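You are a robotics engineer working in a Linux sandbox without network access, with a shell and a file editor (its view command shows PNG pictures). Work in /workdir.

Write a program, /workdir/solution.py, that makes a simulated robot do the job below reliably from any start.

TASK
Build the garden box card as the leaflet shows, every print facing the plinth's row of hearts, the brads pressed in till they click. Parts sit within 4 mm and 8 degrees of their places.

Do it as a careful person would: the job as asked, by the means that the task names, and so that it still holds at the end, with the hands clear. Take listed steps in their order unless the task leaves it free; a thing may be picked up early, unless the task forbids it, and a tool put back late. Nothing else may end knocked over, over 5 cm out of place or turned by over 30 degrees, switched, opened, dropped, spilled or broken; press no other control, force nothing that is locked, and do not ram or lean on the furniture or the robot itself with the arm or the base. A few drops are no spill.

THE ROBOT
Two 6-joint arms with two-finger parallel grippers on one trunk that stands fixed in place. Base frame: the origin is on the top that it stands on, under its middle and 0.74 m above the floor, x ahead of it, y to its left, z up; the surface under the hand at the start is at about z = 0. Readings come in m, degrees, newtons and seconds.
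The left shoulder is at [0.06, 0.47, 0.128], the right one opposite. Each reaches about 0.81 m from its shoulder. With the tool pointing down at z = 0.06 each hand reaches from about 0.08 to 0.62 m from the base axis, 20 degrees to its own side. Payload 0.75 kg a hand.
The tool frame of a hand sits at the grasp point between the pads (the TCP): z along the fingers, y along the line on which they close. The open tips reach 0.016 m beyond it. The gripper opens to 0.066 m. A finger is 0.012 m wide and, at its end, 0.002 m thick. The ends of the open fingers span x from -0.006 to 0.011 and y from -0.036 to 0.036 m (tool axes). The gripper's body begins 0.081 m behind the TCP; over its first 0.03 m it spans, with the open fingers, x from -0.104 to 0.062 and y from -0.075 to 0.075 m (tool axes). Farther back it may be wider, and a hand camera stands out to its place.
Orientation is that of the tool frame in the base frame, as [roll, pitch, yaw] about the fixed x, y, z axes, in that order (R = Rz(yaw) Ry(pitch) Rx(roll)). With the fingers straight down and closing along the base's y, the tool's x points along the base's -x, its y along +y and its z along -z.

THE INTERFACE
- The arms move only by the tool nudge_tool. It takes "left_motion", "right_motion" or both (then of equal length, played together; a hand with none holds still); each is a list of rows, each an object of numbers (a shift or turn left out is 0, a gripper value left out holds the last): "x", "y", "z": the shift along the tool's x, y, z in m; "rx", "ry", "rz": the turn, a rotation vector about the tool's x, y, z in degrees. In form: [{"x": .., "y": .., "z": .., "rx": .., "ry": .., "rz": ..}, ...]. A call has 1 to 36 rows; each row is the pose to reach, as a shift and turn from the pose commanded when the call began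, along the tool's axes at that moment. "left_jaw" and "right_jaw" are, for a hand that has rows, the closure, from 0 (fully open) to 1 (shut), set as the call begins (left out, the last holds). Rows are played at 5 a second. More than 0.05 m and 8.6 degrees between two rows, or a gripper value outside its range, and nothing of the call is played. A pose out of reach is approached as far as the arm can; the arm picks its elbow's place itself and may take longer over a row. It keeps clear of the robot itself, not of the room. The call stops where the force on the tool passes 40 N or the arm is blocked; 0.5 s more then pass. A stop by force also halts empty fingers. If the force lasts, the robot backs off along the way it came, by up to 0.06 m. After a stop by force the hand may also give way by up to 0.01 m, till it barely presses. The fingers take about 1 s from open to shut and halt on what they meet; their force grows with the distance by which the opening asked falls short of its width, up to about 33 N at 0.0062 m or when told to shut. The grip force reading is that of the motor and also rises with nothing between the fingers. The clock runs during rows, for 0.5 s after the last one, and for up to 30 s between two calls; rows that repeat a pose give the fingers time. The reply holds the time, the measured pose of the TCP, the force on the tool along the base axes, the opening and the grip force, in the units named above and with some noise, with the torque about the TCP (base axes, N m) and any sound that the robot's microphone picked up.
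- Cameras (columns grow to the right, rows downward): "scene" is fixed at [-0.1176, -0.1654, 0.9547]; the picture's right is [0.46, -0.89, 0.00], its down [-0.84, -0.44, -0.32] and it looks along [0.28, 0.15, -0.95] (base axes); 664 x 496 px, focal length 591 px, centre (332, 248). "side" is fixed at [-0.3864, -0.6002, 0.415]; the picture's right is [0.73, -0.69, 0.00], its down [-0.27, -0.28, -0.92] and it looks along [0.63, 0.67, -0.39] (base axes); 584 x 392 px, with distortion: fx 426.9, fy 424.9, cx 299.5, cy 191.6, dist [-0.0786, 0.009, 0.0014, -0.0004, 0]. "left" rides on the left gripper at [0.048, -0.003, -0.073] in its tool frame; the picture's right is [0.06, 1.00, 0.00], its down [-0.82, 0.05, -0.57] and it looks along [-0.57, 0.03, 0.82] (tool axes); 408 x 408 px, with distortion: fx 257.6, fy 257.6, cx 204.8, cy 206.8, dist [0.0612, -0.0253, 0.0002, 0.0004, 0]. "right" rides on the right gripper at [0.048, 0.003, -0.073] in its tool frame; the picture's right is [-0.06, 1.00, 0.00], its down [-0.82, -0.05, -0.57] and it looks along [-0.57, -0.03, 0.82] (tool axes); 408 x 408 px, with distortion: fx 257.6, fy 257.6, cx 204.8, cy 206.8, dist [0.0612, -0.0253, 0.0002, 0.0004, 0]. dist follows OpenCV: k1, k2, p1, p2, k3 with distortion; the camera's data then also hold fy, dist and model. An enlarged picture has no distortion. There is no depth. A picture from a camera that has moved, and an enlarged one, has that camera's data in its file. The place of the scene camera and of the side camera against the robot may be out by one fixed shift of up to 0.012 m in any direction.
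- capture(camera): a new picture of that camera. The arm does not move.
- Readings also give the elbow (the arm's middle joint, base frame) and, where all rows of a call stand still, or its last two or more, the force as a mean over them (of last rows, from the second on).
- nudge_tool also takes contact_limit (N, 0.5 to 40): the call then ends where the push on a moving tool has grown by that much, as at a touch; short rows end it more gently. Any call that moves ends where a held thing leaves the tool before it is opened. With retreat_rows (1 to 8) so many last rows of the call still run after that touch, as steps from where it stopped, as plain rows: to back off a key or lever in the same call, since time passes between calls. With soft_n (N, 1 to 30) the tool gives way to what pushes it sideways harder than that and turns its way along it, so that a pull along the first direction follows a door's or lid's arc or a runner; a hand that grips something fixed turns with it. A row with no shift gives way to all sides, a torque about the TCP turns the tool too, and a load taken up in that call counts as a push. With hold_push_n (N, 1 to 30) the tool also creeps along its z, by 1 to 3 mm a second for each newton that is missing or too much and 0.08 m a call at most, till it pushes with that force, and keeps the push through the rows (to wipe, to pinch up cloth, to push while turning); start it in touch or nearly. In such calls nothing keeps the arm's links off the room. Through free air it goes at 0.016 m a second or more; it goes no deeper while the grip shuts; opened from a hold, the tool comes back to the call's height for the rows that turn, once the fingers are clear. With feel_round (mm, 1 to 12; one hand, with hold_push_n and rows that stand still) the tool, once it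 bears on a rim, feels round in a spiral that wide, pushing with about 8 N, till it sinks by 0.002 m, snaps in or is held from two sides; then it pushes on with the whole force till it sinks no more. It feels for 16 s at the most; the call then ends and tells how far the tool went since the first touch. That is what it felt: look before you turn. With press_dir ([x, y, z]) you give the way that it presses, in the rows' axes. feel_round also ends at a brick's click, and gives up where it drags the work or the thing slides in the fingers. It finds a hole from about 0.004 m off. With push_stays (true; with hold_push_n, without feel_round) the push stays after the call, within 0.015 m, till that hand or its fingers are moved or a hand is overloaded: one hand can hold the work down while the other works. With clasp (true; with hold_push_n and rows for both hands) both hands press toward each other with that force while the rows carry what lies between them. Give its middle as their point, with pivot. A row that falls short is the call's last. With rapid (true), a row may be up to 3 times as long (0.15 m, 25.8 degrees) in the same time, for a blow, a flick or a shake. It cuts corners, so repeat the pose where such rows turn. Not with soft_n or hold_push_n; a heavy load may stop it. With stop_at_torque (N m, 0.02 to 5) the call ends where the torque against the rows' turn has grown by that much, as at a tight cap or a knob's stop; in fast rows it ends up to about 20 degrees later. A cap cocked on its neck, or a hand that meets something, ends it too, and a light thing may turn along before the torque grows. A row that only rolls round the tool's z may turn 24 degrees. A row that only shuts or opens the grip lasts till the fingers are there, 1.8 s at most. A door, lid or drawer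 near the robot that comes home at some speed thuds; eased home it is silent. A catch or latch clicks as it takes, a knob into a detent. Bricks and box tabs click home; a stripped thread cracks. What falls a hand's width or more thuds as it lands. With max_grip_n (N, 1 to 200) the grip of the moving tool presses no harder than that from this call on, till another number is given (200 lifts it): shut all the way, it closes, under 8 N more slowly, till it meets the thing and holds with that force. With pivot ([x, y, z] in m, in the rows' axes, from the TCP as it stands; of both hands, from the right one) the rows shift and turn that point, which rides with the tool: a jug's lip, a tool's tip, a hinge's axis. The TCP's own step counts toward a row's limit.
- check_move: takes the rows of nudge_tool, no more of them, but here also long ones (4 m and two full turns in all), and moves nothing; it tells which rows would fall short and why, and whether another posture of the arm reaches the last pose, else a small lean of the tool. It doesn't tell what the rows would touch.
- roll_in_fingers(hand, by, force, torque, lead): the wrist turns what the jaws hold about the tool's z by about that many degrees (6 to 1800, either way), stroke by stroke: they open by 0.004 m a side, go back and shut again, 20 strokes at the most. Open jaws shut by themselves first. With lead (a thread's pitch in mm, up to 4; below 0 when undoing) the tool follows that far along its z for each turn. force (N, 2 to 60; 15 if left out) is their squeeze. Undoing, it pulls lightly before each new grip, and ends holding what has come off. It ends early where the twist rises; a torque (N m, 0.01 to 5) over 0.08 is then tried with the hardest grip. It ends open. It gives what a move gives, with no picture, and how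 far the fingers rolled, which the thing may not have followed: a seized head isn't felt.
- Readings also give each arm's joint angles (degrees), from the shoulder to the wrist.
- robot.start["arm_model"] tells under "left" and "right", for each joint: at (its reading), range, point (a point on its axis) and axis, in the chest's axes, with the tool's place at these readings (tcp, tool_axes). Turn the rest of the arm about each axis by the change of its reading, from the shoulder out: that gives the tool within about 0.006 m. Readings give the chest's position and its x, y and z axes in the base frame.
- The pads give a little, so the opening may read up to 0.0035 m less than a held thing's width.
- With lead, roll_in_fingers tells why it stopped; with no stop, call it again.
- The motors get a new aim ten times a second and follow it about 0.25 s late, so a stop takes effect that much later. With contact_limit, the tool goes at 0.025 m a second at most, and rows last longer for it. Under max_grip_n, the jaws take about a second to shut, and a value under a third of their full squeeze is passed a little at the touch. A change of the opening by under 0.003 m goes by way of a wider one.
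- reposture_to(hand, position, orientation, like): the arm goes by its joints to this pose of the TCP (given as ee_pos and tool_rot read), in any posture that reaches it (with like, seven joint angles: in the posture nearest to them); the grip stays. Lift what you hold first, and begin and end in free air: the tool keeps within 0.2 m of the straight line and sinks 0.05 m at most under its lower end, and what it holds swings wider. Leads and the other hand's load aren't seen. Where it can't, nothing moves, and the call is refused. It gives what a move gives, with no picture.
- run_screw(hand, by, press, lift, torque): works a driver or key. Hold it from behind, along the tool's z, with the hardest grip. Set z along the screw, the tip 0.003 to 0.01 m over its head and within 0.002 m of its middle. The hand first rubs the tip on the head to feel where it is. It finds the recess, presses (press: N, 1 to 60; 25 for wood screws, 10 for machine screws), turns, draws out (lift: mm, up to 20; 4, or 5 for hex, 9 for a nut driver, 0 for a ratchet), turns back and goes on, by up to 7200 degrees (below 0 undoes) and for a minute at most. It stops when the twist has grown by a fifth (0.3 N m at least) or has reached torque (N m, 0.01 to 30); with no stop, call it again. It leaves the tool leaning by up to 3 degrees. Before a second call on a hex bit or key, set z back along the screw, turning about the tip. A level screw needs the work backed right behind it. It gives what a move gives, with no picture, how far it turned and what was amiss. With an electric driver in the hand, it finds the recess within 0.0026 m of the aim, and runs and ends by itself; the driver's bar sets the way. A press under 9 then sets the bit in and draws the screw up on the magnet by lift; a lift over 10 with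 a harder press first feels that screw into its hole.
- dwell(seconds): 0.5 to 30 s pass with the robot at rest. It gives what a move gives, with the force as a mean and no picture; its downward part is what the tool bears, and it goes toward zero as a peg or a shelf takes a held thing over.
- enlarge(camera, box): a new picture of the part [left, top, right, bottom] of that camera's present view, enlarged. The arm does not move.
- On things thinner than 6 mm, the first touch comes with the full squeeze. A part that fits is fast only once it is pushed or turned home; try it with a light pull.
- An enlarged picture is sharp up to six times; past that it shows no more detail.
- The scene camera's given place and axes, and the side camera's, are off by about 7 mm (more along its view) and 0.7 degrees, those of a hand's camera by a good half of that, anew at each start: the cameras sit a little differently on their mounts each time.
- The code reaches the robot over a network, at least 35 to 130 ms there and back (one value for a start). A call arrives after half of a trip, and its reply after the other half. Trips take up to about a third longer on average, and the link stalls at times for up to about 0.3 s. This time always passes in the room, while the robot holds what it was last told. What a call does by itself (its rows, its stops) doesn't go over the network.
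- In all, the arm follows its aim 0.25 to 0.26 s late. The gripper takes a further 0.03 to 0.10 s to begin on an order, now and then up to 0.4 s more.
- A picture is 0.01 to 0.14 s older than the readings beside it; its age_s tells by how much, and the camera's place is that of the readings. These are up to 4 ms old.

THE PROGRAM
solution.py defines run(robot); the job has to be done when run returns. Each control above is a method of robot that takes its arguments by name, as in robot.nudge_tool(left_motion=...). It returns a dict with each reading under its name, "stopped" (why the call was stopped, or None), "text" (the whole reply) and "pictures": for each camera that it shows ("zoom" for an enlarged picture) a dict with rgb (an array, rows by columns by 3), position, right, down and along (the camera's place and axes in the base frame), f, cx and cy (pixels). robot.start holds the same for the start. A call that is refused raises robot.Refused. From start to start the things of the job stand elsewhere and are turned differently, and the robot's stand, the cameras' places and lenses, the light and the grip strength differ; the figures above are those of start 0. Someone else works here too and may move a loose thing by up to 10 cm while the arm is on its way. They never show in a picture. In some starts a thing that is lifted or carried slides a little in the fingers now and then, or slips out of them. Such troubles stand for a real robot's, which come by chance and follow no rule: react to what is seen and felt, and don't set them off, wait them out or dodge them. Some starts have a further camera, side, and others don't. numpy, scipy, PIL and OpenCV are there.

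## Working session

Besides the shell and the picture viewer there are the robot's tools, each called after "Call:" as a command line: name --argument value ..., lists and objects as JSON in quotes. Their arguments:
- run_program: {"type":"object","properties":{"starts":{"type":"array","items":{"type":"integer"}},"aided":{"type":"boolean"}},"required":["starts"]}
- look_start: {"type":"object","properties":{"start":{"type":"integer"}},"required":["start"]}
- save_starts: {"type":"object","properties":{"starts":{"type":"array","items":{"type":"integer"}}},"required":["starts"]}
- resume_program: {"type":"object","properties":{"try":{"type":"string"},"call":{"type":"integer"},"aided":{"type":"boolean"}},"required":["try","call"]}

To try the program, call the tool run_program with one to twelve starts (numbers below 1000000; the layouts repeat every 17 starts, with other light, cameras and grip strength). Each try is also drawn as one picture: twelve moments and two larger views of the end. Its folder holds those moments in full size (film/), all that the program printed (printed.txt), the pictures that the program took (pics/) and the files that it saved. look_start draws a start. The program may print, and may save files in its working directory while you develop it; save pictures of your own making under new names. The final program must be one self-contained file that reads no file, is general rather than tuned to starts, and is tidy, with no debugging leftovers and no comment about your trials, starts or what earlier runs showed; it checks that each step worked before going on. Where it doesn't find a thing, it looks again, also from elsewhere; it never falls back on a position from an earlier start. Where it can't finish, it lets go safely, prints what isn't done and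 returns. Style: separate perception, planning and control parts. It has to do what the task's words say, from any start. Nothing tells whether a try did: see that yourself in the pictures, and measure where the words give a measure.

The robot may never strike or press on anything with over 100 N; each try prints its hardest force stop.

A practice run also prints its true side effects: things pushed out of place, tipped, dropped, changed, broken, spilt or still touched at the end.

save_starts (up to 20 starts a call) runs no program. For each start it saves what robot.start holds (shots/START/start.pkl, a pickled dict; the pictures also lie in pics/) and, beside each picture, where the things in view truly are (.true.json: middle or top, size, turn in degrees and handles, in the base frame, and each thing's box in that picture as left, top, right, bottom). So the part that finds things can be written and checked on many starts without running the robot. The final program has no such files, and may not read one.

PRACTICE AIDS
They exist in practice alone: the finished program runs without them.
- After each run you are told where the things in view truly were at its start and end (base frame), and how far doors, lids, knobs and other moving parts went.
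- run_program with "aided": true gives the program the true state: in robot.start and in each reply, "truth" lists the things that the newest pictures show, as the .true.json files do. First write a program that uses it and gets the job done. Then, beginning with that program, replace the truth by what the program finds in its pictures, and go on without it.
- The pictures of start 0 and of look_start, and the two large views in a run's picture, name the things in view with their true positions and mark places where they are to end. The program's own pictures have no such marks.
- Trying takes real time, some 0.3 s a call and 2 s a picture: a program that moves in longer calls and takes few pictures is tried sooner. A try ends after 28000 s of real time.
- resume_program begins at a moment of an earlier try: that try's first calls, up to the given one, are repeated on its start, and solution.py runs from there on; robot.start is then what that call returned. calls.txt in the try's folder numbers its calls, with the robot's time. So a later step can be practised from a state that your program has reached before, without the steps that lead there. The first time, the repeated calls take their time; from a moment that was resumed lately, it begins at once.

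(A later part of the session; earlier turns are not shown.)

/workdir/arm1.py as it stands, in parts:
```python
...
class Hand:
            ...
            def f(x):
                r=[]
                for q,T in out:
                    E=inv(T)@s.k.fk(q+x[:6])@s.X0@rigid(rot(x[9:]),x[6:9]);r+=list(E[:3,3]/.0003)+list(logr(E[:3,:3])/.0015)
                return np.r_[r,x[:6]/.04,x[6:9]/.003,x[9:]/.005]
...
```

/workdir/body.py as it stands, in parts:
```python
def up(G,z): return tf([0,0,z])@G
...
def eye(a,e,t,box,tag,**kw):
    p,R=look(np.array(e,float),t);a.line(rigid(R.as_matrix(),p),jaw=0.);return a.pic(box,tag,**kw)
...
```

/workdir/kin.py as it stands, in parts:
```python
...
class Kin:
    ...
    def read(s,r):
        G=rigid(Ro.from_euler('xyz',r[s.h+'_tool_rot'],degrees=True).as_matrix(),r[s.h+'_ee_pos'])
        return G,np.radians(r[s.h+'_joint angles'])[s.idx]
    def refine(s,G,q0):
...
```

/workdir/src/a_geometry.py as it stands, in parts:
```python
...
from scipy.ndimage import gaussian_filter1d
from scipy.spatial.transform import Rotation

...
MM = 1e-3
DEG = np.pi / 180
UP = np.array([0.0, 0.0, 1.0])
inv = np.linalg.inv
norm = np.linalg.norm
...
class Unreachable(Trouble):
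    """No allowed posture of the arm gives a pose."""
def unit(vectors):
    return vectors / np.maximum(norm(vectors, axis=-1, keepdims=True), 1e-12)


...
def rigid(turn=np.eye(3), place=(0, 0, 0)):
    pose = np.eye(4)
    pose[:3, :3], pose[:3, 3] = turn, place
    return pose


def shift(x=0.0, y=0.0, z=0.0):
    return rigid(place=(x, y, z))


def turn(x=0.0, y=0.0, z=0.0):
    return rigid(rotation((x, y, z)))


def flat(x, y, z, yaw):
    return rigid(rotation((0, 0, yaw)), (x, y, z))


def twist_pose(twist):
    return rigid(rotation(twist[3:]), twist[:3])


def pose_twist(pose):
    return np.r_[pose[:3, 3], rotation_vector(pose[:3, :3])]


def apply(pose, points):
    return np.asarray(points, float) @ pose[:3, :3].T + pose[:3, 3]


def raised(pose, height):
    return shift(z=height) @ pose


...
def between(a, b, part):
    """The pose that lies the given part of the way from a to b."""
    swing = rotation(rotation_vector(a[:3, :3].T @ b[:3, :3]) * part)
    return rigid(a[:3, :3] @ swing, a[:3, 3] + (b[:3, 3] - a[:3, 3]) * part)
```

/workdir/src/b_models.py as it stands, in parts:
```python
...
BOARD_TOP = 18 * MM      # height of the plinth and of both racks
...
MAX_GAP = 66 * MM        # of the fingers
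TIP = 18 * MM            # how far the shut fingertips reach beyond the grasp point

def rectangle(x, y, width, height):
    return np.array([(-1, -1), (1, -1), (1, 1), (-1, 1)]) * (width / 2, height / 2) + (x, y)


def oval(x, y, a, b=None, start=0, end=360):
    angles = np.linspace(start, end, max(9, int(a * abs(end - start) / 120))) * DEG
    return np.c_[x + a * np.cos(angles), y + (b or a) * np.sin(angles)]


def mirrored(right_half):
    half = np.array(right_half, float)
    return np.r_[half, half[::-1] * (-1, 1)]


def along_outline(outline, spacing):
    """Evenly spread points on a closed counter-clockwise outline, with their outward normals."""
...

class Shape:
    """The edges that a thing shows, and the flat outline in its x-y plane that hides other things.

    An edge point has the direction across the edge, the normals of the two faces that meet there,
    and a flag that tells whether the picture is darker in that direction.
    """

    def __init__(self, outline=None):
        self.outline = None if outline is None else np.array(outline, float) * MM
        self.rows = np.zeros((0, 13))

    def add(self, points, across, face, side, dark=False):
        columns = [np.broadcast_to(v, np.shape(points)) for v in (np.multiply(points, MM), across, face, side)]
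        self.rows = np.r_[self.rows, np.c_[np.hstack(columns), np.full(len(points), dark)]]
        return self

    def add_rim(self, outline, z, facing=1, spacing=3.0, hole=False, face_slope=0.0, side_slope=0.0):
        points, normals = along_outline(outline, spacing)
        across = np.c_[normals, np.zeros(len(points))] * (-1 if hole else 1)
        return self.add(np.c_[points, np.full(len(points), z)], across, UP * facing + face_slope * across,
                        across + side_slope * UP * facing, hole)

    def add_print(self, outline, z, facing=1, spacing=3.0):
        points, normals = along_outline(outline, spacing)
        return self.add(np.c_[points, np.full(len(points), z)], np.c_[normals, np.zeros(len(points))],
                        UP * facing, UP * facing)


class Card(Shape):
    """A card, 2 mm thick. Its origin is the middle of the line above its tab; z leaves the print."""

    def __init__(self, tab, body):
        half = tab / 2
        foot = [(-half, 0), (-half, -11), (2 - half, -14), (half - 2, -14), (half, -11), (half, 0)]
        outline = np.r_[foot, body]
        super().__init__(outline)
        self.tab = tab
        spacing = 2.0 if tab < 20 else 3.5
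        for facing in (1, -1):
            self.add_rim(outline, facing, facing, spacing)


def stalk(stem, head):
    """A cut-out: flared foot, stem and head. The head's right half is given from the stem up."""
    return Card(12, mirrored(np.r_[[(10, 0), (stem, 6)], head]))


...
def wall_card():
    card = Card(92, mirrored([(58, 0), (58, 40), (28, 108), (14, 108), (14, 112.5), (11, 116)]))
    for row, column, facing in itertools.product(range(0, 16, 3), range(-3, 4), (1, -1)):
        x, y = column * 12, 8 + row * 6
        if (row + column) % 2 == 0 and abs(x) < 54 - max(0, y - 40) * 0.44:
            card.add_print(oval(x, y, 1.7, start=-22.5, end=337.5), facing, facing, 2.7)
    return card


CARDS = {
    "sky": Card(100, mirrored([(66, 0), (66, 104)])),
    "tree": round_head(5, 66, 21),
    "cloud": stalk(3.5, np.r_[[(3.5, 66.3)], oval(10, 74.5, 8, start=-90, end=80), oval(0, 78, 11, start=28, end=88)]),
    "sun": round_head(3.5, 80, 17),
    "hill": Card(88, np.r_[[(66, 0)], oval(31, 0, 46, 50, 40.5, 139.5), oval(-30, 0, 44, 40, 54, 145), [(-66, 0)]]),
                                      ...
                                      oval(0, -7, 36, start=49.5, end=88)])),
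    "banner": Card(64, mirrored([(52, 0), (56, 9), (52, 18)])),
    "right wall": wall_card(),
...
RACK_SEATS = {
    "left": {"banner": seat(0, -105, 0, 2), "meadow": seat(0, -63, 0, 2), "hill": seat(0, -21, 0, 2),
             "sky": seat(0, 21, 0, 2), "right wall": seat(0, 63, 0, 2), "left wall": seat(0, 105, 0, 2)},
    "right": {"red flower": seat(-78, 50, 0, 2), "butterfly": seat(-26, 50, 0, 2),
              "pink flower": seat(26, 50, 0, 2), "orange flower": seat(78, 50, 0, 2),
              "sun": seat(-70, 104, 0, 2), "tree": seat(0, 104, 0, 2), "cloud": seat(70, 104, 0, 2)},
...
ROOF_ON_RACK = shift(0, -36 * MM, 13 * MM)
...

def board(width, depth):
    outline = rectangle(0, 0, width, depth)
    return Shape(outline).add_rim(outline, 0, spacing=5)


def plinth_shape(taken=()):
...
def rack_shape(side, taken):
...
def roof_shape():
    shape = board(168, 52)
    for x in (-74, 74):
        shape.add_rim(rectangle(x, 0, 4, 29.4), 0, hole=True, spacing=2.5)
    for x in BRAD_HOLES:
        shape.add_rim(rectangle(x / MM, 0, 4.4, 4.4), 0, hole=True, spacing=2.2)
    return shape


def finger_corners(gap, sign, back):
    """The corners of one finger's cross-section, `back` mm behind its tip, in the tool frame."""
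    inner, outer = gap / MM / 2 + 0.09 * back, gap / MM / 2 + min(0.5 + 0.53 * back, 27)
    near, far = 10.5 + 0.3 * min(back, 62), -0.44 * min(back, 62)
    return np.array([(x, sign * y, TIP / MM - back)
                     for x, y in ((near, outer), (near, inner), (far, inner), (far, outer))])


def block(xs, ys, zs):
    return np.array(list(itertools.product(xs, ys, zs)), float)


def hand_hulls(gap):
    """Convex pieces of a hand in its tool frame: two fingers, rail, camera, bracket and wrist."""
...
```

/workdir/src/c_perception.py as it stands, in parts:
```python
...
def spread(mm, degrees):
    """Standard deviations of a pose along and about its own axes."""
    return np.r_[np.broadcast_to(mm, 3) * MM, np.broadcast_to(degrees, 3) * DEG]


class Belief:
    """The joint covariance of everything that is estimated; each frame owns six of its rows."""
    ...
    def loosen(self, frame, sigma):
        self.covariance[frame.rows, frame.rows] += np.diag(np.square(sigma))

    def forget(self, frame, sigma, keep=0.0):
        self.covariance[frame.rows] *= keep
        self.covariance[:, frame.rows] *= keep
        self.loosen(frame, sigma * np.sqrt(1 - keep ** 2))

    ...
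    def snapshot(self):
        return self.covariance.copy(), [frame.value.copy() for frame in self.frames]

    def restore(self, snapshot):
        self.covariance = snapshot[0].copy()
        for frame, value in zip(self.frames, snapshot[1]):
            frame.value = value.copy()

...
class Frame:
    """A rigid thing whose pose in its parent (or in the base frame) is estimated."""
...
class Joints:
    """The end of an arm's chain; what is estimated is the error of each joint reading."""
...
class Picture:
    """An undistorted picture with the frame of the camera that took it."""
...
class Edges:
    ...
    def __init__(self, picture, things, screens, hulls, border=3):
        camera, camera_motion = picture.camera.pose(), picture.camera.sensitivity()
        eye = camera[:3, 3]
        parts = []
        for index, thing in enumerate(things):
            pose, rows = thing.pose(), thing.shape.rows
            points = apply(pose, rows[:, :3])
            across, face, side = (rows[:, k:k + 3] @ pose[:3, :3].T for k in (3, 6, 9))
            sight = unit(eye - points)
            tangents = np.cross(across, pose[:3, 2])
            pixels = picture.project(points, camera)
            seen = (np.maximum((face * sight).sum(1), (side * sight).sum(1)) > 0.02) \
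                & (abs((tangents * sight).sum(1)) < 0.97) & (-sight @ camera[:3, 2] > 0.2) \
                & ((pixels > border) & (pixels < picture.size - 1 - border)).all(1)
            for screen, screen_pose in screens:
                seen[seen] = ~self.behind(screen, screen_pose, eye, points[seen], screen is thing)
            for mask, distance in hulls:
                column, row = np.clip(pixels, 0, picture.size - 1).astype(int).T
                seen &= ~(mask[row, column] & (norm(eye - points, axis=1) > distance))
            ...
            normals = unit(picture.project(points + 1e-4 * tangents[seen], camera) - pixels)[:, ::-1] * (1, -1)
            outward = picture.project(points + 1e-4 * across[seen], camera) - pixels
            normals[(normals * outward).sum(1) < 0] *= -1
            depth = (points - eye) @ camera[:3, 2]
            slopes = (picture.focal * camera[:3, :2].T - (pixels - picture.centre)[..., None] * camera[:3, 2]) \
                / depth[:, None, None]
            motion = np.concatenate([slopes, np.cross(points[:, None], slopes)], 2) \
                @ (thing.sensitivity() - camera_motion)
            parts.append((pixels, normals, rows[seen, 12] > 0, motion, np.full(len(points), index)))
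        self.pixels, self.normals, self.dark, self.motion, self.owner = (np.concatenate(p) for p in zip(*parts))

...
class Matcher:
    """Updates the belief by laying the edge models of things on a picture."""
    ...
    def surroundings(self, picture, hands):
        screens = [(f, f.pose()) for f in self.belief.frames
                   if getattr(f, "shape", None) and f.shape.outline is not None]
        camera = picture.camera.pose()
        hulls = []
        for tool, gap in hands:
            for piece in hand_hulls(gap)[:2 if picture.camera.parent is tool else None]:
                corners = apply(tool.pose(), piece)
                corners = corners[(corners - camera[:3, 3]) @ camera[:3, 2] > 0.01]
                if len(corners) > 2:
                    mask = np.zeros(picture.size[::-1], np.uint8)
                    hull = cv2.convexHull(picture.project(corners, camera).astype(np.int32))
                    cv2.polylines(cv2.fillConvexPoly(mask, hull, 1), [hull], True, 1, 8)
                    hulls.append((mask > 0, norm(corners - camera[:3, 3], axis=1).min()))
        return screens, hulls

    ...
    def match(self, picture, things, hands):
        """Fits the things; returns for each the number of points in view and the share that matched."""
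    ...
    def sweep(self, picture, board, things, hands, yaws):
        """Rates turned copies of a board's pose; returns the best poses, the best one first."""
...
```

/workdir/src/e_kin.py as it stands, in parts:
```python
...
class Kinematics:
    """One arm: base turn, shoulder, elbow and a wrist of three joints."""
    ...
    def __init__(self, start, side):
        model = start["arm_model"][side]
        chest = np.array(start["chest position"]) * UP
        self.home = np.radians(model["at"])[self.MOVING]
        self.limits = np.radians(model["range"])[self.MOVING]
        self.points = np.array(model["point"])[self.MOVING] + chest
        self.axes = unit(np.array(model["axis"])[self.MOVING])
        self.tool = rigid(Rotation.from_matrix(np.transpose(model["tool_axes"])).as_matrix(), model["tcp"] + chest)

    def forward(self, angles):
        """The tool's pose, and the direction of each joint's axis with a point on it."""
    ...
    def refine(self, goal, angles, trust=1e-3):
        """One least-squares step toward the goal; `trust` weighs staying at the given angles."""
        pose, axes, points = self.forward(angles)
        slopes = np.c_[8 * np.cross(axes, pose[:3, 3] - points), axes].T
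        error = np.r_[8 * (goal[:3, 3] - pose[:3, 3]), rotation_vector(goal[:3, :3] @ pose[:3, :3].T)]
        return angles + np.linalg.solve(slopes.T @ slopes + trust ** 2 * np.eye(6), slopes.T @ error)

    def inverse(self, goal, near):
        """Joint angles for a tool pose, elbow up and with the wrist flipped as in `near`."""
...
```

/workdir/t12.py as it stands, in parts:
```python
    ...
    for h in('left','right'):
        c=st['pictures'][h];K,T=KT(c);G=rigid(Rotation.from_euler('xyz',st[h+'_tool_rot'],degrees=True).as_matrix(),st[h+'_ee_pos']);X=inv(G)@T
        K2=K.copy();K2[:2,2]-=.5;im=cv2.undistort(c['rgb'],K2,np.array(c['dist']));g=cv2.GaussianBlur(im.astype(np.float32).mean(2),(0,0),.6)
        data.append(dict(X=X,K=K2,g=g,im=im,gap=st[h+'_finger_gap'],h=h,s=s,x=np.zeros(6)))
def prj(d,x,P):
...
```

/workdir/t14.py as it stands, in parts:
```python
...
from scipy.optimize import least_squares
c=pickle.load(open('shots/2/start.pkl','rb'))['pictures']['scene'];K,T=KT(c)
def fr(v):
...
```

View /workdir/v/a.png

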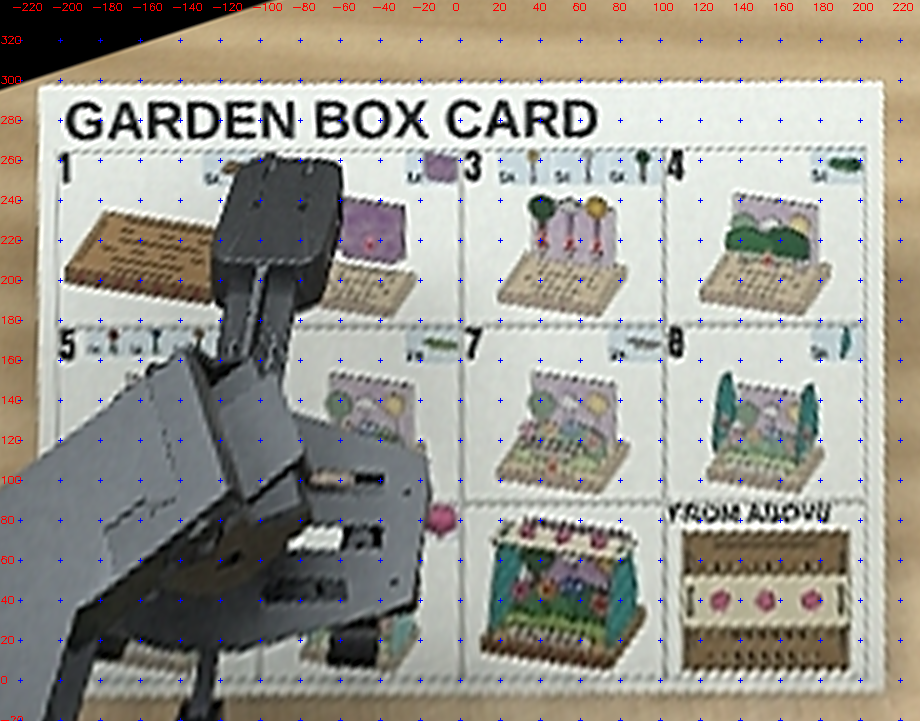

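```bash
cd /workdir/src && python3 - <<'E'
s=open('b_models.py').read()
a=s.index('class Shape:');b=s.index('def stalk(')
s=s[:a]+'''class Shape:
    """The edges that a thing shows, and the flat outline in its x-y plane that hides other things.

    An edge point has the directions along and across the edge, the normals of the two faces that
    meet there, and a flag that tells whether the picture gets darker across it.
    """

    def __init__(self, outline=None, below=0.0, above=0.0):
        self.outline = None if outline is None else np.array(outline, float) * MM
        self.heights = np.array([-below, above]) * MM
        self.rows = np.zeros((0, 16))

    def add(self, points, along, across, face, side, dark=False):
        points = np.multiply(points, MM)
        columns = [np.broadcast_to(v, points.shape) for v in (points, along, across, face, side)]
        self.rows = np.r_[self.rows, np.c_[np.hstack(columns), np.full(len(points), dark)]]
        return self

    def add_rim(self, outline, z, facing=1, spacing=3.0, hole=False, face_slope=0.0, side_slope=0.0):
        points, normals = along_outline(outline, spacing)
        across = np.c_[normals, np.zeros(len(points))] * (-1 if hole else 1)
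        return self.add(np.c_[points, np.full(len(points), z)], np.cross(UP, across), across,
                        UP * facing + face_slope * across, across + side_slope * UP * facing, hole)

    def add_line(self, start, end, normal, spacing=3.0, dark=False):
        """A straight edge that is seen from the side of `normal`; across is to its left from there."""
        step = np.subtract(end, start)
        count = max(2, int(norm(step) / spacing))
        points = start + step * (np.arange(count)[:, None] + 0.5) / count
        return self.add(points, unit(step), unit(np.cross(normal, step)), normal, normal, dark)

    def bounds(self):
        return np.r_[self.outline.min(0), self.heights[0]], np.r_[self.outline.max(0), self.heights[1]]

    def corners(self):
        return np.array(list(itertools.product(*np.transpose(self.bounds()))))


class Card(Shape):
    """A card, 2 mm thick. Its origin is the middle of the line above its tab; z leaves the print."""

    def __init__(self, tab, body, plain_tab=True):
        half = tab / 2
        foot = [(-half, 0), (-half, -11), (2 - half, -14), (half - 2, -14), (half, -11), (half, 0)]
        outline = np.r_[foot, body]
        super().__init__(outline, 1, 1)
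        self.tab = tab
        spacing = 2.0 if tab < 20 else 3.5
        for facing in (1, -1):
            self.add_rim(outline, facing, facing, spacing)
        if plain_tab:
            self.add_line((-half, 0, 1), (half, 0, 1), UP, spacing)


'''+s[b:]
s=s.replace("[(10, 0), (stem, 6)]","[(10, 0), (stem, 5.3)]")
s=s.replace("card.add_print(oval(x, y, 1.7, start=-22.5, end=337.5), facing, facing, 2.7)","card.add_rim(oval(x, y, 1.7, start=-22.5, end=337.5), facing, facing, 2.7, side_slope=99)")
s=s.replace('mirrored([(66, 0), (66, 104)])),','mirrored([(66, 0), (66, 104)]), plain_tab=False),').replace('mirrored([(52, 0), (56, 9), (52, 18)])),','mirrored([(52, 0), (56, 9), (52, 18)]), plain_tab=False),')
s=s.replace('''def board(width, depth):
    outline = rectangle(0, 0, width, depth)
    return Shape(outline).add_rim(outline, 0, spacing=5)
''','''def board(width, depth, thickness=18, spacing=5):
    outline = rectangle(0, 0, width, depth)
    return Shape(outline, thickness).add_rim(outline, 0, spacing=spacing)
''').replace("shape = board(168, 52)","shape = board(168, 52, 3, 4)")
s=s.replace("TIP = 18 * MM ","TIP = 17.4 * MM ").replace("17.4 * MM            #","17.4 * MM          #")
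a=s.index('def finger_corners');b=s.index('def block(')
s=s[:a]+'''def leaflet_shape():
    return board(420, 298, 4, 10)


def finger_corners(gap, sign, back):
    """The corners of one finger's cross-section, `back` mm behind its tip, in the tool frame."""
    inner, outer = gap / MM / 2 + 0.073 * back, gap / MM / 2 + min(1.2 + 0.425 * back + 0.002 * back ** 2, 27)
    flare = 0.0022 * min(back, 62) ** 2
    near, far = 8.1 + 0.18 * min(back, 62) + flare, -1.8 - 0.28 * min(back, 62) - flare
    return np.array([(x, sign * y, TIP / MM - back)
                     for x, y in ((near, outer), (near, inner), (far, inner), (far, outer))])


def fingertips_shape(gap):
    """The outlines of the open fingertips as the hand's own camera sees them."""
    shape = Shape()
    for sign in (1, -1):
        half, z = gap / MM / 2, TIP / MM
        corners = [(12.65, sign * (half + 10.5), z - 22), (8.1, sign * (half + 1.16), z), None,
                   (8.1, sign * half, z), (-1.83, sign * half, z), (-8.63, sign * (half + 1.6), z - 22)]
        for a, b in zip(corners, corners[1:]):
            if a and b:
                shape.add_line(*((b, a) if sign > 0 else (a, b)), unit(np.array([0.5, 0, -1])), 1.5, dark=True)
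    return shape


'''+s[b:]
open('b_models.py','w').write(s)
s=open('c_perception.py').read()
s=s.replace("across, face, side = (rows[:, k:k + 3] @ pose[:3, :3].T for k in (3, 6, 9))","tangents, across, face, side = (rows[:, k:k + 3] @ pose[:3, :3].T for k in (3, 6, 9, 12))")
s=s.replace("            tangents = np.cross(across, pose[:3, 2])\n","").replace("rows[seen, 12]","rows[seen, 15]")
s=s.replace("""        for tool, gap in hands:
            for piece in hand_hulls(gap)[:2 if picture.camera.parent is tool else None]:
                corners = apply(tool.pose(), piece)
""","""        for hand in hands:
            for piece in hand_hulls(hand.gap)[:2 if picture.camera is hand.camera else None]:
                corners = apply(hand.tool.pose(), piece)
""")
open('c_perception.py','w').write(s)
E
cat > d_world.py <<'E'
class Hand:
    """What is known of one arm: its joint errors, where its tool and camera are, and its opening."""

    PLAY = spread(0.25, 0.08)      # what the joint errors do not explain; it changes as the arm travels

    def __init__(self, belief, start, side):
        self.side, self.sign = side, 1 if side == "left" else -1
        self.kinematics = Kinematics(start, side)
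        self.joints = Joints(belief, self.kinematics)
        self.tool = Frame(belief, side + " hand", self.joints, np.eye(4), self.PLAY)
        mount = inv(self.reported_pose(start)) @ camera_pose(start["pictures"][side])
        self.camera = Frame(belief, side, self.tool, mount, spread((2.5, 3, 4.5), 0.3))
        self.fingertips = Frame(belief, side + " fingertips", self.tool, np.eye(4), spread(0.2, 0.1))
        self.gap = MAX_GAP
        self.read(start)

    def reported_pose(self, reply):
        axes = Rotation.from_euler("xyz", reply[self.side + "_tool_rot"], degrees=True).as_matrix()
        return rigid(axes, reply[self.side + "_ee_pos"])

    def read(self, reply):
        angles = np.radians(reply[self.side + "_joint angles"])[Kinematics.MOVING]
        angles = self.kinematics.refine(self.reported_pose(reply), angles, 0.8)
        if self.joints.reading is not None:
            keep = np.exp(-max(0.0, norm(angles - self.joints.reading) - 1 * DEG) / (25 * DEG))
            self.tool.value = twist_pose(pose_twist(self.tool.value) * keep)
            self.tool.belief.forget(self.tool, self.PLAY, keep)
        self.joints.reading, self.gap = angles, reply[self.side + "_finger_gap"]

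    @property
    def angles(self):
        return self.joints.reading

    def pose(self, angles=None):
        angles = self.angles if angles is None else angles
        return self.kinematics.forward(angles + self.joints.value)[0] @ self.tool.value


def camera_pose(data):
    return rigid(Rotation.from_matrix(np.c_[data["right"], data["down"], data["along"]]).as_matrix(), data["position"])


class World:
    """The robot's picture of the table. Poses start from a rough idea of the bench and are then seen."""

    SLID = spread((1, 1, 0), (0, 0, 0.5))                   # a board that may have been touched
    MOVED = spread((35, 35, 0), (0, 0, 4))                  # a board that has to be looked for
    STANDING = spread((0.4, 0.2, 0.2), (1.2, 0.2, 0.3))     # a card in a slot

    def __init__(self, start):
        self.belief = belief = Belief()
        self.matcher = Matcher(belief)
        self.hands = {side: Hand(belief, start, side) for side in ("left", "right")}
        self.fixed_cameras = {name: Frame(belief, name, None, camera_pose(data), spread(7, 0.7))
                              for name, data in start["pictures"].items() if name not in self.hands}
        level = spread((0, 0, 0.3), (0.05, 0.05, 0))
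        self.plinth = Frame(belief, "plinth", None, flat(0.2, 0.03, BOARD_TOP, -90 * DEG), self.MOVED + level)
        self.racks, self.cards = {}, {}
        for side, y in (("left", 0.27), ("right", -0.25)):
            rack = Frame(belief, side + " rack", None, flat(0.145, y, BOARD_TOP, -90 * DEG), self.MOVED * 0.6 + level)
            self.racks[side] = rack
            for name, pose in RACK_SEATS[side].items():
                self.cards[name] = Frame(belief, name, rack, pose, self.STANDING, CARDS[name])
        self.roof = Frame(belief, "roof", self.racks["right"], ROOF_ON_RACK, spread((1, 1, 0.3), (0.2, 0.2, 0.5)),
                          roof_shape())
        self.easel = Frame(belief, "easel", None, flat(0.33, 0.03, 0, -90 * DEG), spread((35, 18, 0), (0, 0, 3.5)))
        self.leaflet = Frame(belief, "leaflet", self.easel, turn(x=60 * DEG) @ shift(y=0.149), spread(1, 0.3),
                             leaflet_shape())
        self.update_slots()

    def load(self, parent):
        """The things that stand on a board or are held by a tool."""
        return [f for f in self.belief.frames if getattr(f, "parent", None) is parent
                and f.shape is not None and f.shape.outline is not None]

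    def with_load(self, frame):
        return [frame] + [thing for part in self.load(frame) for thing in self.with_load(part)]

    def update_slots(self):
        self.plinth.shape = plinth_shape([thing.name for thing in self.load(self.plinth)])
        for side, rack in self.racks.items():
            rack.shape = rack_shape(side, [thing.name for thing in self.load(rack)])

    def attach(self, thing, parent, pose, sigma):
        thing.attach(parent, pose, sigma)
        self.update_slots()

    def confirm(self, picture, things, needed=0.6, least=25, hidden=True):
        """Fits the things to the picture and keeps the result if enough of their edges are there.

        Returns the share of matched edge points by name, or None, with the belief left as it was.
        """
        before = self.belief.snapshot()
        offsets = [hand.joints.value.copy() for hand in self.hands.values()]
        results = self.matcher.match(picture, things, self.hands.values() if hidden else [])
        count = sum(points for points, _ in results)
        if count < least or sum(points * share for points, share in results) < needed * count:
            self.belief.restore(before)
            return None
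        for hand, offset in zip(self.hands.values(), offsets):
            self.belief.loosen(hand.joints, np.full(6, 0.05 * norm(hand.joints.value - offset)))
        return {thing.name: share if points >= 15 else None for thing, (points, share) in zip(things, results)}

    def track(self, picture, frame, sigma, needed=0.6):
        """Confirms a frame with its load, allowing for a larger move at each further attempt."""
        before = self.belief.snapshot()
        for factor in (1, 4, 12):
            self.belief.loosen(frame, sigma * factor)
            shares = self.confirm(picture, self.with_load(frame), needed if factor == 1 else max(needed, 0.65))
            if shares:
                return shares
            self.belief.restore(before)
        return None

    def search(self, picture, frame, yaws):
        """Looks for a board in a wide picture, turned by any of the given angles."""
        things, before = self.with_load(frame), self.belief.snapshot()
        best_share, best = 0.0, before
        for pose in self.matcher.sweep(picture, frame, things, self.hands.values(), yaws)[:4]:
            frame.value = pose
            shares = self.confirm(picture, things, 0.62, 80)
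            share = np.mean([s for s in shares.values() if s is not None]) if shares else 0.0
            if share > best_share:
                best_share, best = share, self.belief.snapshot()
            self.belief.restore(before)
        self.belief.restore(best)
        return best_share > 0

    def see_fingertips(self, picture, hand):
        hand.fingertips.shape = fingertips_shape(hand.gap)
        return self.confirm(picture, [hand.fingertips], 0.6, hidden=False)


E
cat > f_plan.py <<'E'
def hull_points(corners, spacing=12 * MM):
    """Points along all short connections of a convex piece's corners."""
    points = [corners]
    for a, b in itertools.combinations(corners, 2):
        if np.isclose(a, b, atol=11 * MM).sum() >= 2 or abs(a[2] - b[2]) > 40 * MM > 2 * norm((a - b)[:2]) - 25 * MM:
            points.append(np.linspace(a, b, int(norm(b - a) / spacing) + 2)[1:-1])
    return np.vstack(points)


def tool_axes(yaw, tilt=0.0):
    """A tool that points down with its camera side toward `yaw`, and leans that way by `tilt`."""
    return turn(z=yaw) @ turn(x=np.pi) @ turn(y=-tilt)


def at_tips(pose):
    """The tool pose that puts the middle of the fingertips at the given pose."""
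    return pose @ shift(x=-3 * MM, z=-TIP)


class Obstacles:
    """Boxes that one arm has to keep away from, and the points of that arm that are tested."""

    def __init__(self, world, hand, gap=None, ignore=(), other_angles=None):
        self.hand = hand
        other = next(h for h in world.hands.values() if h is not hand)
        own_load = world.load(hand.tool)
        other_pose = other.pose(other_angles)
        boxes = [(np.eye(4), (-1, -1, -1), (1, 1, 0)),                          # table
                 (np.eye(4), (-0.3, -0.036, 0), (0.036, 0.036, 0.6))]           # camera post
        for yaw in (0, 30 * DEG, 60 * DEG):                                     # its foot and the arms' feet
            boxes.append((turn(z=yaw), (-0.05, -0.014, 0), (0.05, 0.014, 0.06)))
            boxes.append((turn(z=yaw), (-0.014, -0.05, 0), (0.014, 0.05, 0.06)))
        for h in (hand, other):
            x, y, _ = h.kinematics.points[1]
            for yaw in (0, 45 * DEG):
                boxes.append((flat(x, y, 0, yaw), (-0.1, -0.04, 0), (0.1, 0.04, 0.02)))
                boxes.append((flat(x, y, 0, yaw), (-0.04, -0.1, 0), (0.04, 0.1, 0.02)))
            boxes.append((shift(x, y), (-0.06, -0.06, 0), (0.06, 0.06, 0.16)))
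        for thing in world.belief.frames:
            shape = getattr(thing, "shape", None)
            if shape is not None and shape.outline is not None and thing not in own_load and thing not in ignore:
                boxes.append((other_pose @ thing.value if thing.parent is other.tool else thing.pose(), *shape.bounds()))
        boxes += [(other_pose, piece.min(0), piece.max(0)) for piece in hand_hulls(other.gap)]
        into = np.array([inv(pose) for pose, _, _ in boxes])
        low, high = (np.array([box[k] for box in boxes], float) for k in (1, 2))
        self.turns, self.shifts = into[:, :3, :3].transpose(0, 2, 1), (into[:, :3, 3] - (low + high) / 2)[:, None]
        self.halves = ((high - low) / 2)[:, None]
        self.other_links = self.links(other, other.angles if other_angles is None else other_angles)[1]
        self.points = np.vstack([hull_points(piece) for piece in hand_hulls(hand.gap if gap is None else gap)]
                                + [apply(thing.value, thing.shape.rows[::4, :3]) for thing in own_load])

    @staticmethod
    def links(hand, angles):
        pose, _, joints = hand.kinematics.forward(angles + hand.joints.value)
        return pose, np.linspace(joints[2], joints[4], 7)

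    def distances(self, points):
        outside = abs(points @ self.turns + self.shifts) - self.halves
        return (norm(np.maximum(outside, 0), axis=2) + np.minimum(outside.max(2), 0)).min(0)

    def clearance(self, angles):
        pose, links = self.links(self.hand, angles)
        points = apply(pose, self.points)
        gaps = self.distances(np.r_[points, links])
        to_other = norm(np.r_[points[::4], links][:, None] - self.other_links, axis=2).min(1)
        return min(gaps[:len(points)].min(), gaps[len(points):].min() - 0.04,
                   to_other[:-len(links)].min() - 0.045, to_other[-len(links):].min() - 0.09)


class Planner:
    """Postures, straight paths and free routes of one arm."""

    def __init__(self, world, hand):
        self.world, self.hand = world, hand
        self.random = np.random.default_rng(0)

    def allowed(self, angles):
        """Within the joint limits, clear of the wrist's dead point, and with the elbow over the bench."""
        limits = self.hand.kinematics.limits
        elbow = self.hand.kinematics.forward(angles)[2][2]
        return (angles > limits[:, 0] + 4 * DEG).all() and (angles < limits[:, 1] - 4 * DEG).all() \
            and angles[2] < 152 * DEG and angles[4] > 12 * DEG and abs(elbow[1]) < 0.61

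    def solve(self, pose, near=None):
        hand = self.hand
        near = np.zeros(6) if near is None else near
        angles = hand.kinematics.inverse(pose @ inv(hand.tool.value), near) - hand.joints.value
        if not self.allowed(angles):
            raise Unreachable("no allowed posture")
        return angles

    def strain(self, angles):
        """How awkward a posture is: nearly stretched, tightly folded, or close to a wrist limit."""
        degrees = np.degrees(angles)
        return (max(0, 65 - degrees[2]) / 12) ** 2 + (max(0, degrees[2] - 135) / 8) ** 2 \
            + (max(0, 30 - degrees[4]) / 10) ** 2 + (max(0, degrees[4] - 105) / 10) ** 2 \
            + (max(0, abs(degrees[3]) - 70) / 30) ** 2 + (max(0, abs(degrees[5]) - 130) / 25) ** 2

    def line(self, poses, step, start=None):
        """Postures along straight lines through the poses, at most `step` apart."""
        path = [self.hand.angles if start is None else start]
        here = self.hand.pose(path[0])
        for goal in poses:
            move = pose_twist(inv(here) @ goal)
            count = int(max(norm(move[:3]) / step, norm(move[3:]) / min(6 * DEG, 15 * step))) + 1
            for k in range(count):
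                path.append(self.solve(between(here, goal, (k + 1) / count), path[-1]))
                if abs(path[-1] - path[-2]).max() > 45 * DEG:
                    raise Unreachable("the wrist would have to swing round")
            here = goal
        return path[1:]

    def spaced(self, a, b):
        ends = [self.hand.pose(angles) for angles in (a, b)]
        count = int(max(norm(ends[0][:3, 3] - ends[1][:3, 3]) / 0.028, abs(b - a).max() / (6 * DEG))) + 1
        return list(np.linspace(a, b, count + 1)[1:])

    def ways_out(self, angles):
        """Postures a little above and behind the given one."""
        pose, found = self.hand.pose(angles), []
        for option in (raised(pose, 0.04), raised(pose, 0.09), pose @ shift(z=-0.05), pose @ shift(z=-0.1),
                       shift(y=-0.06 * self.hand.sign, z=0.04) @ pose, shift(y=0.06 * self.hand.sign, z=0.04) @ pose):
            try:
                found.append(self.solve(option, angles))
            except Unreachable:
                pass
        return found

    def route(self, goal, gap=None, margin=14 * MM):
        """Postures that lead from the present one to the goal without touching anything."""
        start = self.hand.angles
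        obstacles = Obstacles(self.world, self.hand, max(self.hand.gap, gap or 0))
        ends = [(angles, min(margin, obstacles.clearance(angles) - 1.5 * MM)) for angles in (start, goal)]
        if ends[1][1] < -1 * MM:
            raise Unreachable("something is in the way at the goal")

        def free(angles):
            needed = min([margin] + [least + 0.05 * norm(angles - end) for end, least in ends])
            return obstacles.clearance(angles) >= needed and (self.allowed(angles) or norm(angles - start) < 0.5)

        nodes, known = [start, goal], {}
        for round_ in range(6):
            path = self.shortest(nodes, known, lambda a, b: all(free(q) for q in self.halved(a, b)))
            if path:
                return [angles for a, b in zip(path, path[1:]) for angles in self.spaced(a, b)]
            if round_ == 0:
                fresh = self.ways_out(start) + self.ways_out(goal)
            else:
                fresh = [start + (goal - start) * self.random.random() + np.radians((0, -8, -8, 0, -8, 0))
                         + self.random.normal(size=6) * np.radians((12, 12, 14, 15, 22, 25)) for _ in range(25)]
            nodes += [angles for angles in fresh if free(angles)]
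        raise Unreachable("no free route")

    def halved(self, a, b):
        """Postures between two others, the middle ones first."""
        count = 2 * len(self.spaced(a, b))
        return [a + (b - a) * k / count for k in sorted(range(1, count), key=lambda k: -(k & -k))]

    @staticmethod
    def shortest(nodes, known, connected):
        """The shortest way from the first node to the second; connections are tested only when needed."""
        weighed = np.array(nodes) * (1.5, 1.5, 1.2, 0.5, 0.7, 0.4)
        while True:
            lengths = norm(weighed[:, None] - weighed, axis=2) + 0.05
            for pair, is_open in known.items():
                if not is_open:
                    lengths[pair] = lengths[pair[::-1]] = 0
            previous = dijkstra(lengths, indices=0, return_predecessors=True)[1]
            if previous[1] < 0:
                return None
            order = [1]
            while order[0] != 0:
                order.insert(0, previous[order[0]])
            for pair in zip(order, order[1:]):
                if pair not in known:
                    known[pair] = connected(nodes[pair[0]], nodes[pair[1]])
                if not known[pair]:
                    break
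            else:
                return [nodes[k] for k in order]

    def viewing_pose(self, target, azimuth, elevation, distance, roll=0.0, off_axis=18 * DEG):
        """The tool pose that shows the target beyond the fingertips, from the given direction."""
        aim = tool_axes(azimuth, 90 * DEG - elevation) @ turn(z=roll)
        axes = aim @ turn(y=off_axis)
        return rigid(axes[:3, :3], target - distance * aim[:3, 2] - axes[:3, :3] @ self.hand.camera.value[:3, 3])

    def views(self, target, azimuth, elevation, distance, other_angles=None):
        """Free postures from which the target is seen, starting near the wished direction."""
        obstacles = Obstacles(self.world, self.hand, MAX_GAP, other_angles=other_angles)
        options = []
        for turned, lifted, farther, roll in itertools.product((0, -15, 15, -30, 30), (0, 10, -8, 22), (0, -35, 40),
                                                               (0, 45, -45, 90, -90)):
            try:
                angles = self.solve(self.viewing_pose(target, azimuth + turned * DEG, elevation + lifted * DEG,
                                                      distance + farther * MM, roll * DEG))
            except Unreachable:
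                continue
            cost = (turned / 15) ** 2 + (lifted / 10) ** 2 + (farther / 40) ** 2 + abs(roll) / 60
            options.append((cost + 0.5 * self.strain(angles), (turned, lifted), angles))
        used = set()
        for _, direction, angles in sorted(options, key=lambda option: option[0]):
            if direction not in used and obstacles.clearance(angles) > 18 * MM:
                used.add(direction)
                yield angles


E
cat > g_control.py <<'E'
# ======================================================================================
# Control
# ======================================================================================


class Slack:
    """By how much each joint trails its command: a sag, plus friction against its last motion."""

    def __init__(self):
        self.state = np.radians([(0, 0.2), (-0.65, 0.55), (-0.5, 0.45), (0, 0.15), (0, 0.2), (0, 0.2)])
        self.scale = np.radians([0.06, 0.25, 0.25, 0.08, 0.08, 0.08])
        self.covariance = np.eye(2) * np.square(self.scale)[:, None, None]

    def lead(self, directions):
        return self.state[:, 0] + directions * self.state[:, 1]

    def learn(self, directions, trailing, travel):
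        drift = np.square(self.scale * min(1.0, 0.15 + travel))
        self.covariance += drift[:, None, None] * np.diag([1, 0.15])
        for k in np.flatnonzero(abs(directions) == 1):
            row = np.array([1, directions[k]])
            gain = self.covariance[k] @ row / (row @ self.covariance[k] @ row + (0.06 * DEG) ** 2)
            self.state[k] += gain * np.clip(trailing[k] - row @ self.state[k], -0.6 * DEG, 0.6 * DEG)
            self.covariance[k] -= np.outer(gain, row @ self.covariance[k])
        self.state[:, 1] = np.clip(self.state[:, 1], 0.05 * DEG, 1.0 * DEG)


class Interrupted(Trouble):
    """The robot stopped a motion by itself."""


class Arm:
    """Moves one arm and takes pictures with its camera."""

    def __init__(self, robot, world, side):
        self.robot, self.world, self.side = robot, world, side
        self.hand = world.hands[side]
        self.plan = Planner(world, self.hand)
        self.slack = Slack()
        self.aim = None          # the posture that was last commanded
        self.heard = ""

    def receive(self, reply):
        for hand in self.world.hands.values():
            hand.read(reply)
        self.heard += reply["text"]
        return reply

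    def take_over(self):
        """Commands the present posture outright, so that later rows start from a known pose."""
        self.aim = self.hand.angles + self.slack.lead(0)
        pose = self.hand.kinematics.forward(self.aim)[0]
        self.receive(self.robot.reposture_to(
            hand=self.side, position=pose[:3, 3].tolist(), like=np.insert(np.degrees(self.aim), 2, 0).tolist(),
            orientation=Rotation.from_matrix(pose[:3, :3]).as_euler("xyz", degrees=True).tolist()))

    def send(self, aims, gap=None, **options):
        """Plays commanded postures as rows, with more rows in between where two are too far apart."""
        def pose(angles):
            return self.hand.kinematics.forward(angles)[0]

        rows = []
        for a, b in zip([self.aim] + aims, aims):
            move = pose_twist(inv(pose(a)) @ pose(b))
            rows += list(np.linspace(a, b, int(max(norm(move[:3]) / 0.044, norm(move[3:]) / (7.8 * DEG))) + 2)[1:])
        if gap is not None:
            options[self.side + "_jaw"] = float(np.clip(1 - gap / MAX_GAP, 0, 1))
        while rows:
            origin = inv(pose(self.aim))
            moves = [pose_twist(origin @ pose(angles)) / np.repeat((1, DEG), 3) for angles in rows[:36]]
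            motion = [dict(zip(("x", "y", "z", "rx", "ry", "rz"), move.tolist())) for move in moves]
            reply = self.receive(self.robot.nudge_tool(**{self.side + "_motion": motion}, **options))
            if reply["stopped"]:
                self.aim = self.hand.angles
                raise Interrupted(reply["stopped"])
            self.aim, rows = rows[len(motion) - 1], rows[36:]

    def follow(self, path, gap=None, hold=1, touching=False, **options):
        """Goes through postures, leading each joint by its slack; learns the slack in free air."""
        start = self.hand.angles
        directions = np.clip(np.diff([start] + path, axis=0) / (0.03 * DEG), -1, 1)
        aims = [angles + self.slack.lead(direction) for angles, direction in zip(path, directions)]
        self.send(aims + aims[-1:] * hold, gap, **options)
        if not touching:
            self.slack.learn(directions[-1], aims[-1] - self.hand.angles, norm(path[-1] - start))

    def move(self, poses, step=0.01, **options):
        self.follow(self.plan.line(poses, step), **options)

    def travel(self, angles, gap=None):
        self.follow(self.plan.route(angles, gap), gap)

    def misfit(self, goal, points, axes):
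        """How far points of the tool are from where the goal puts them, along the given axes."""
        return (apply(self.hand.pose(), points) - apply(goal, points)) @ axes

    def settle(self, goal, tolerance, points=((0, 0, TIP),), axes=np.eye(3), tries=8):
        """Corrects until the points are within the tolerance (mm), or the tries are used up."""
        for count in range(tries):
            if (abs(self.misfit(goal, points, axes)) < np.multiply(tolerance, MM * (1 + 0.08 * count))).all():
                return
            self.move([goal], 0.01, hold=0)

    def set_gap(self, gap, **options):
        """Opens or shuts the fingers with the joints relaxed, and returns the opening reached."""
        for _ in range(3):
            before = self.hand.gap
            self.send([self.hand.angles + self.slack.lead(0)] * 4, gap, **options)
            if abs(self.hand.gap - gap) < 1 * MM or abs(self.hand.gap - before) < 0.3 * MM:
                break
        return self.hand.gap

    def photograph(self, points=None, margin=12 * MM):
        """A picture of the hand's camera, enlarged on the given points."""
        return photograph(self.robot, self.world, self.hand.camera, points, margin)


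def photograph(robot, world, camera, points=None, margin=12 * MM):
    lens = robot.start["pictures"][camera.name]
    size = np.array(lens["rgb"].shape[1::-1], float)
    low, high = np.zeros(2), size
    if points is not None:
        local = apply(inv(camera.pose()), points)
        depth = np.maximum(local[:, 2:], 0.02)
        pixels = local[:, :2] / depth * lens["f"] + (lens["cx"], lens["cy"])
        border = margin * lens["f"] / depth
        low, high = np.clip((pixels - border).min(0), 0, size), np.clip((pixels + border).max(0), 0, size)
    extent = size * np.clip(((high - low) / size).max(), 1 / 5, 1)
    corner = np.clip((low + high - extent) / 2, 0, size - extent)
    reply = robot.enlarge(camera=camera.name, box=np.clip(np.r_[corner, corner + extent], 0, np.r_[size, size]).tolist())
    for hand in world.hands.values():
        hand.read(reply)
    return Picture(reply["pictures"]["zoom"], camera)


E
sed -i 's/^from scipy.spatial.transform import Rotation/from scipy.sparse.csgraph import dijkstra\nfrom scipy.spatial.transform import Rotation/' a_geometry.py; cd ..; grep -l '"text"' runs/011_start9/* 2>/dev/null; head -c 600 runs/011_start9/pics/008_zoom.json; ls runs/011_start9/pics | head -20; grep -rn "enlarge" runs/00[2-5]_start2/printed.txt | head -3
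```

```text
000_left.json
000_left.png
000_right.json
000_right.png
000_scene.json
000_scene.png
000_side.json
000_side.png
005_zoom.json
005_zoom.png
007_zoom.json
007_zoom.png
010_zoom.json
010_zoom.png
014_zoom.json
014_zoom.png
017_zoom.json
017_zoom.png
020_zoom.json
020_zoom.png
runs/002_start2/printed.txt:30:    r=robot.enlarge(camera='scene',box=[330+x*80,0+y*85,330+x*80+110,y*85+110])head: cannot open 'runs/011_start9/pics/008_zoom.json' for reading: No such file or directory
```

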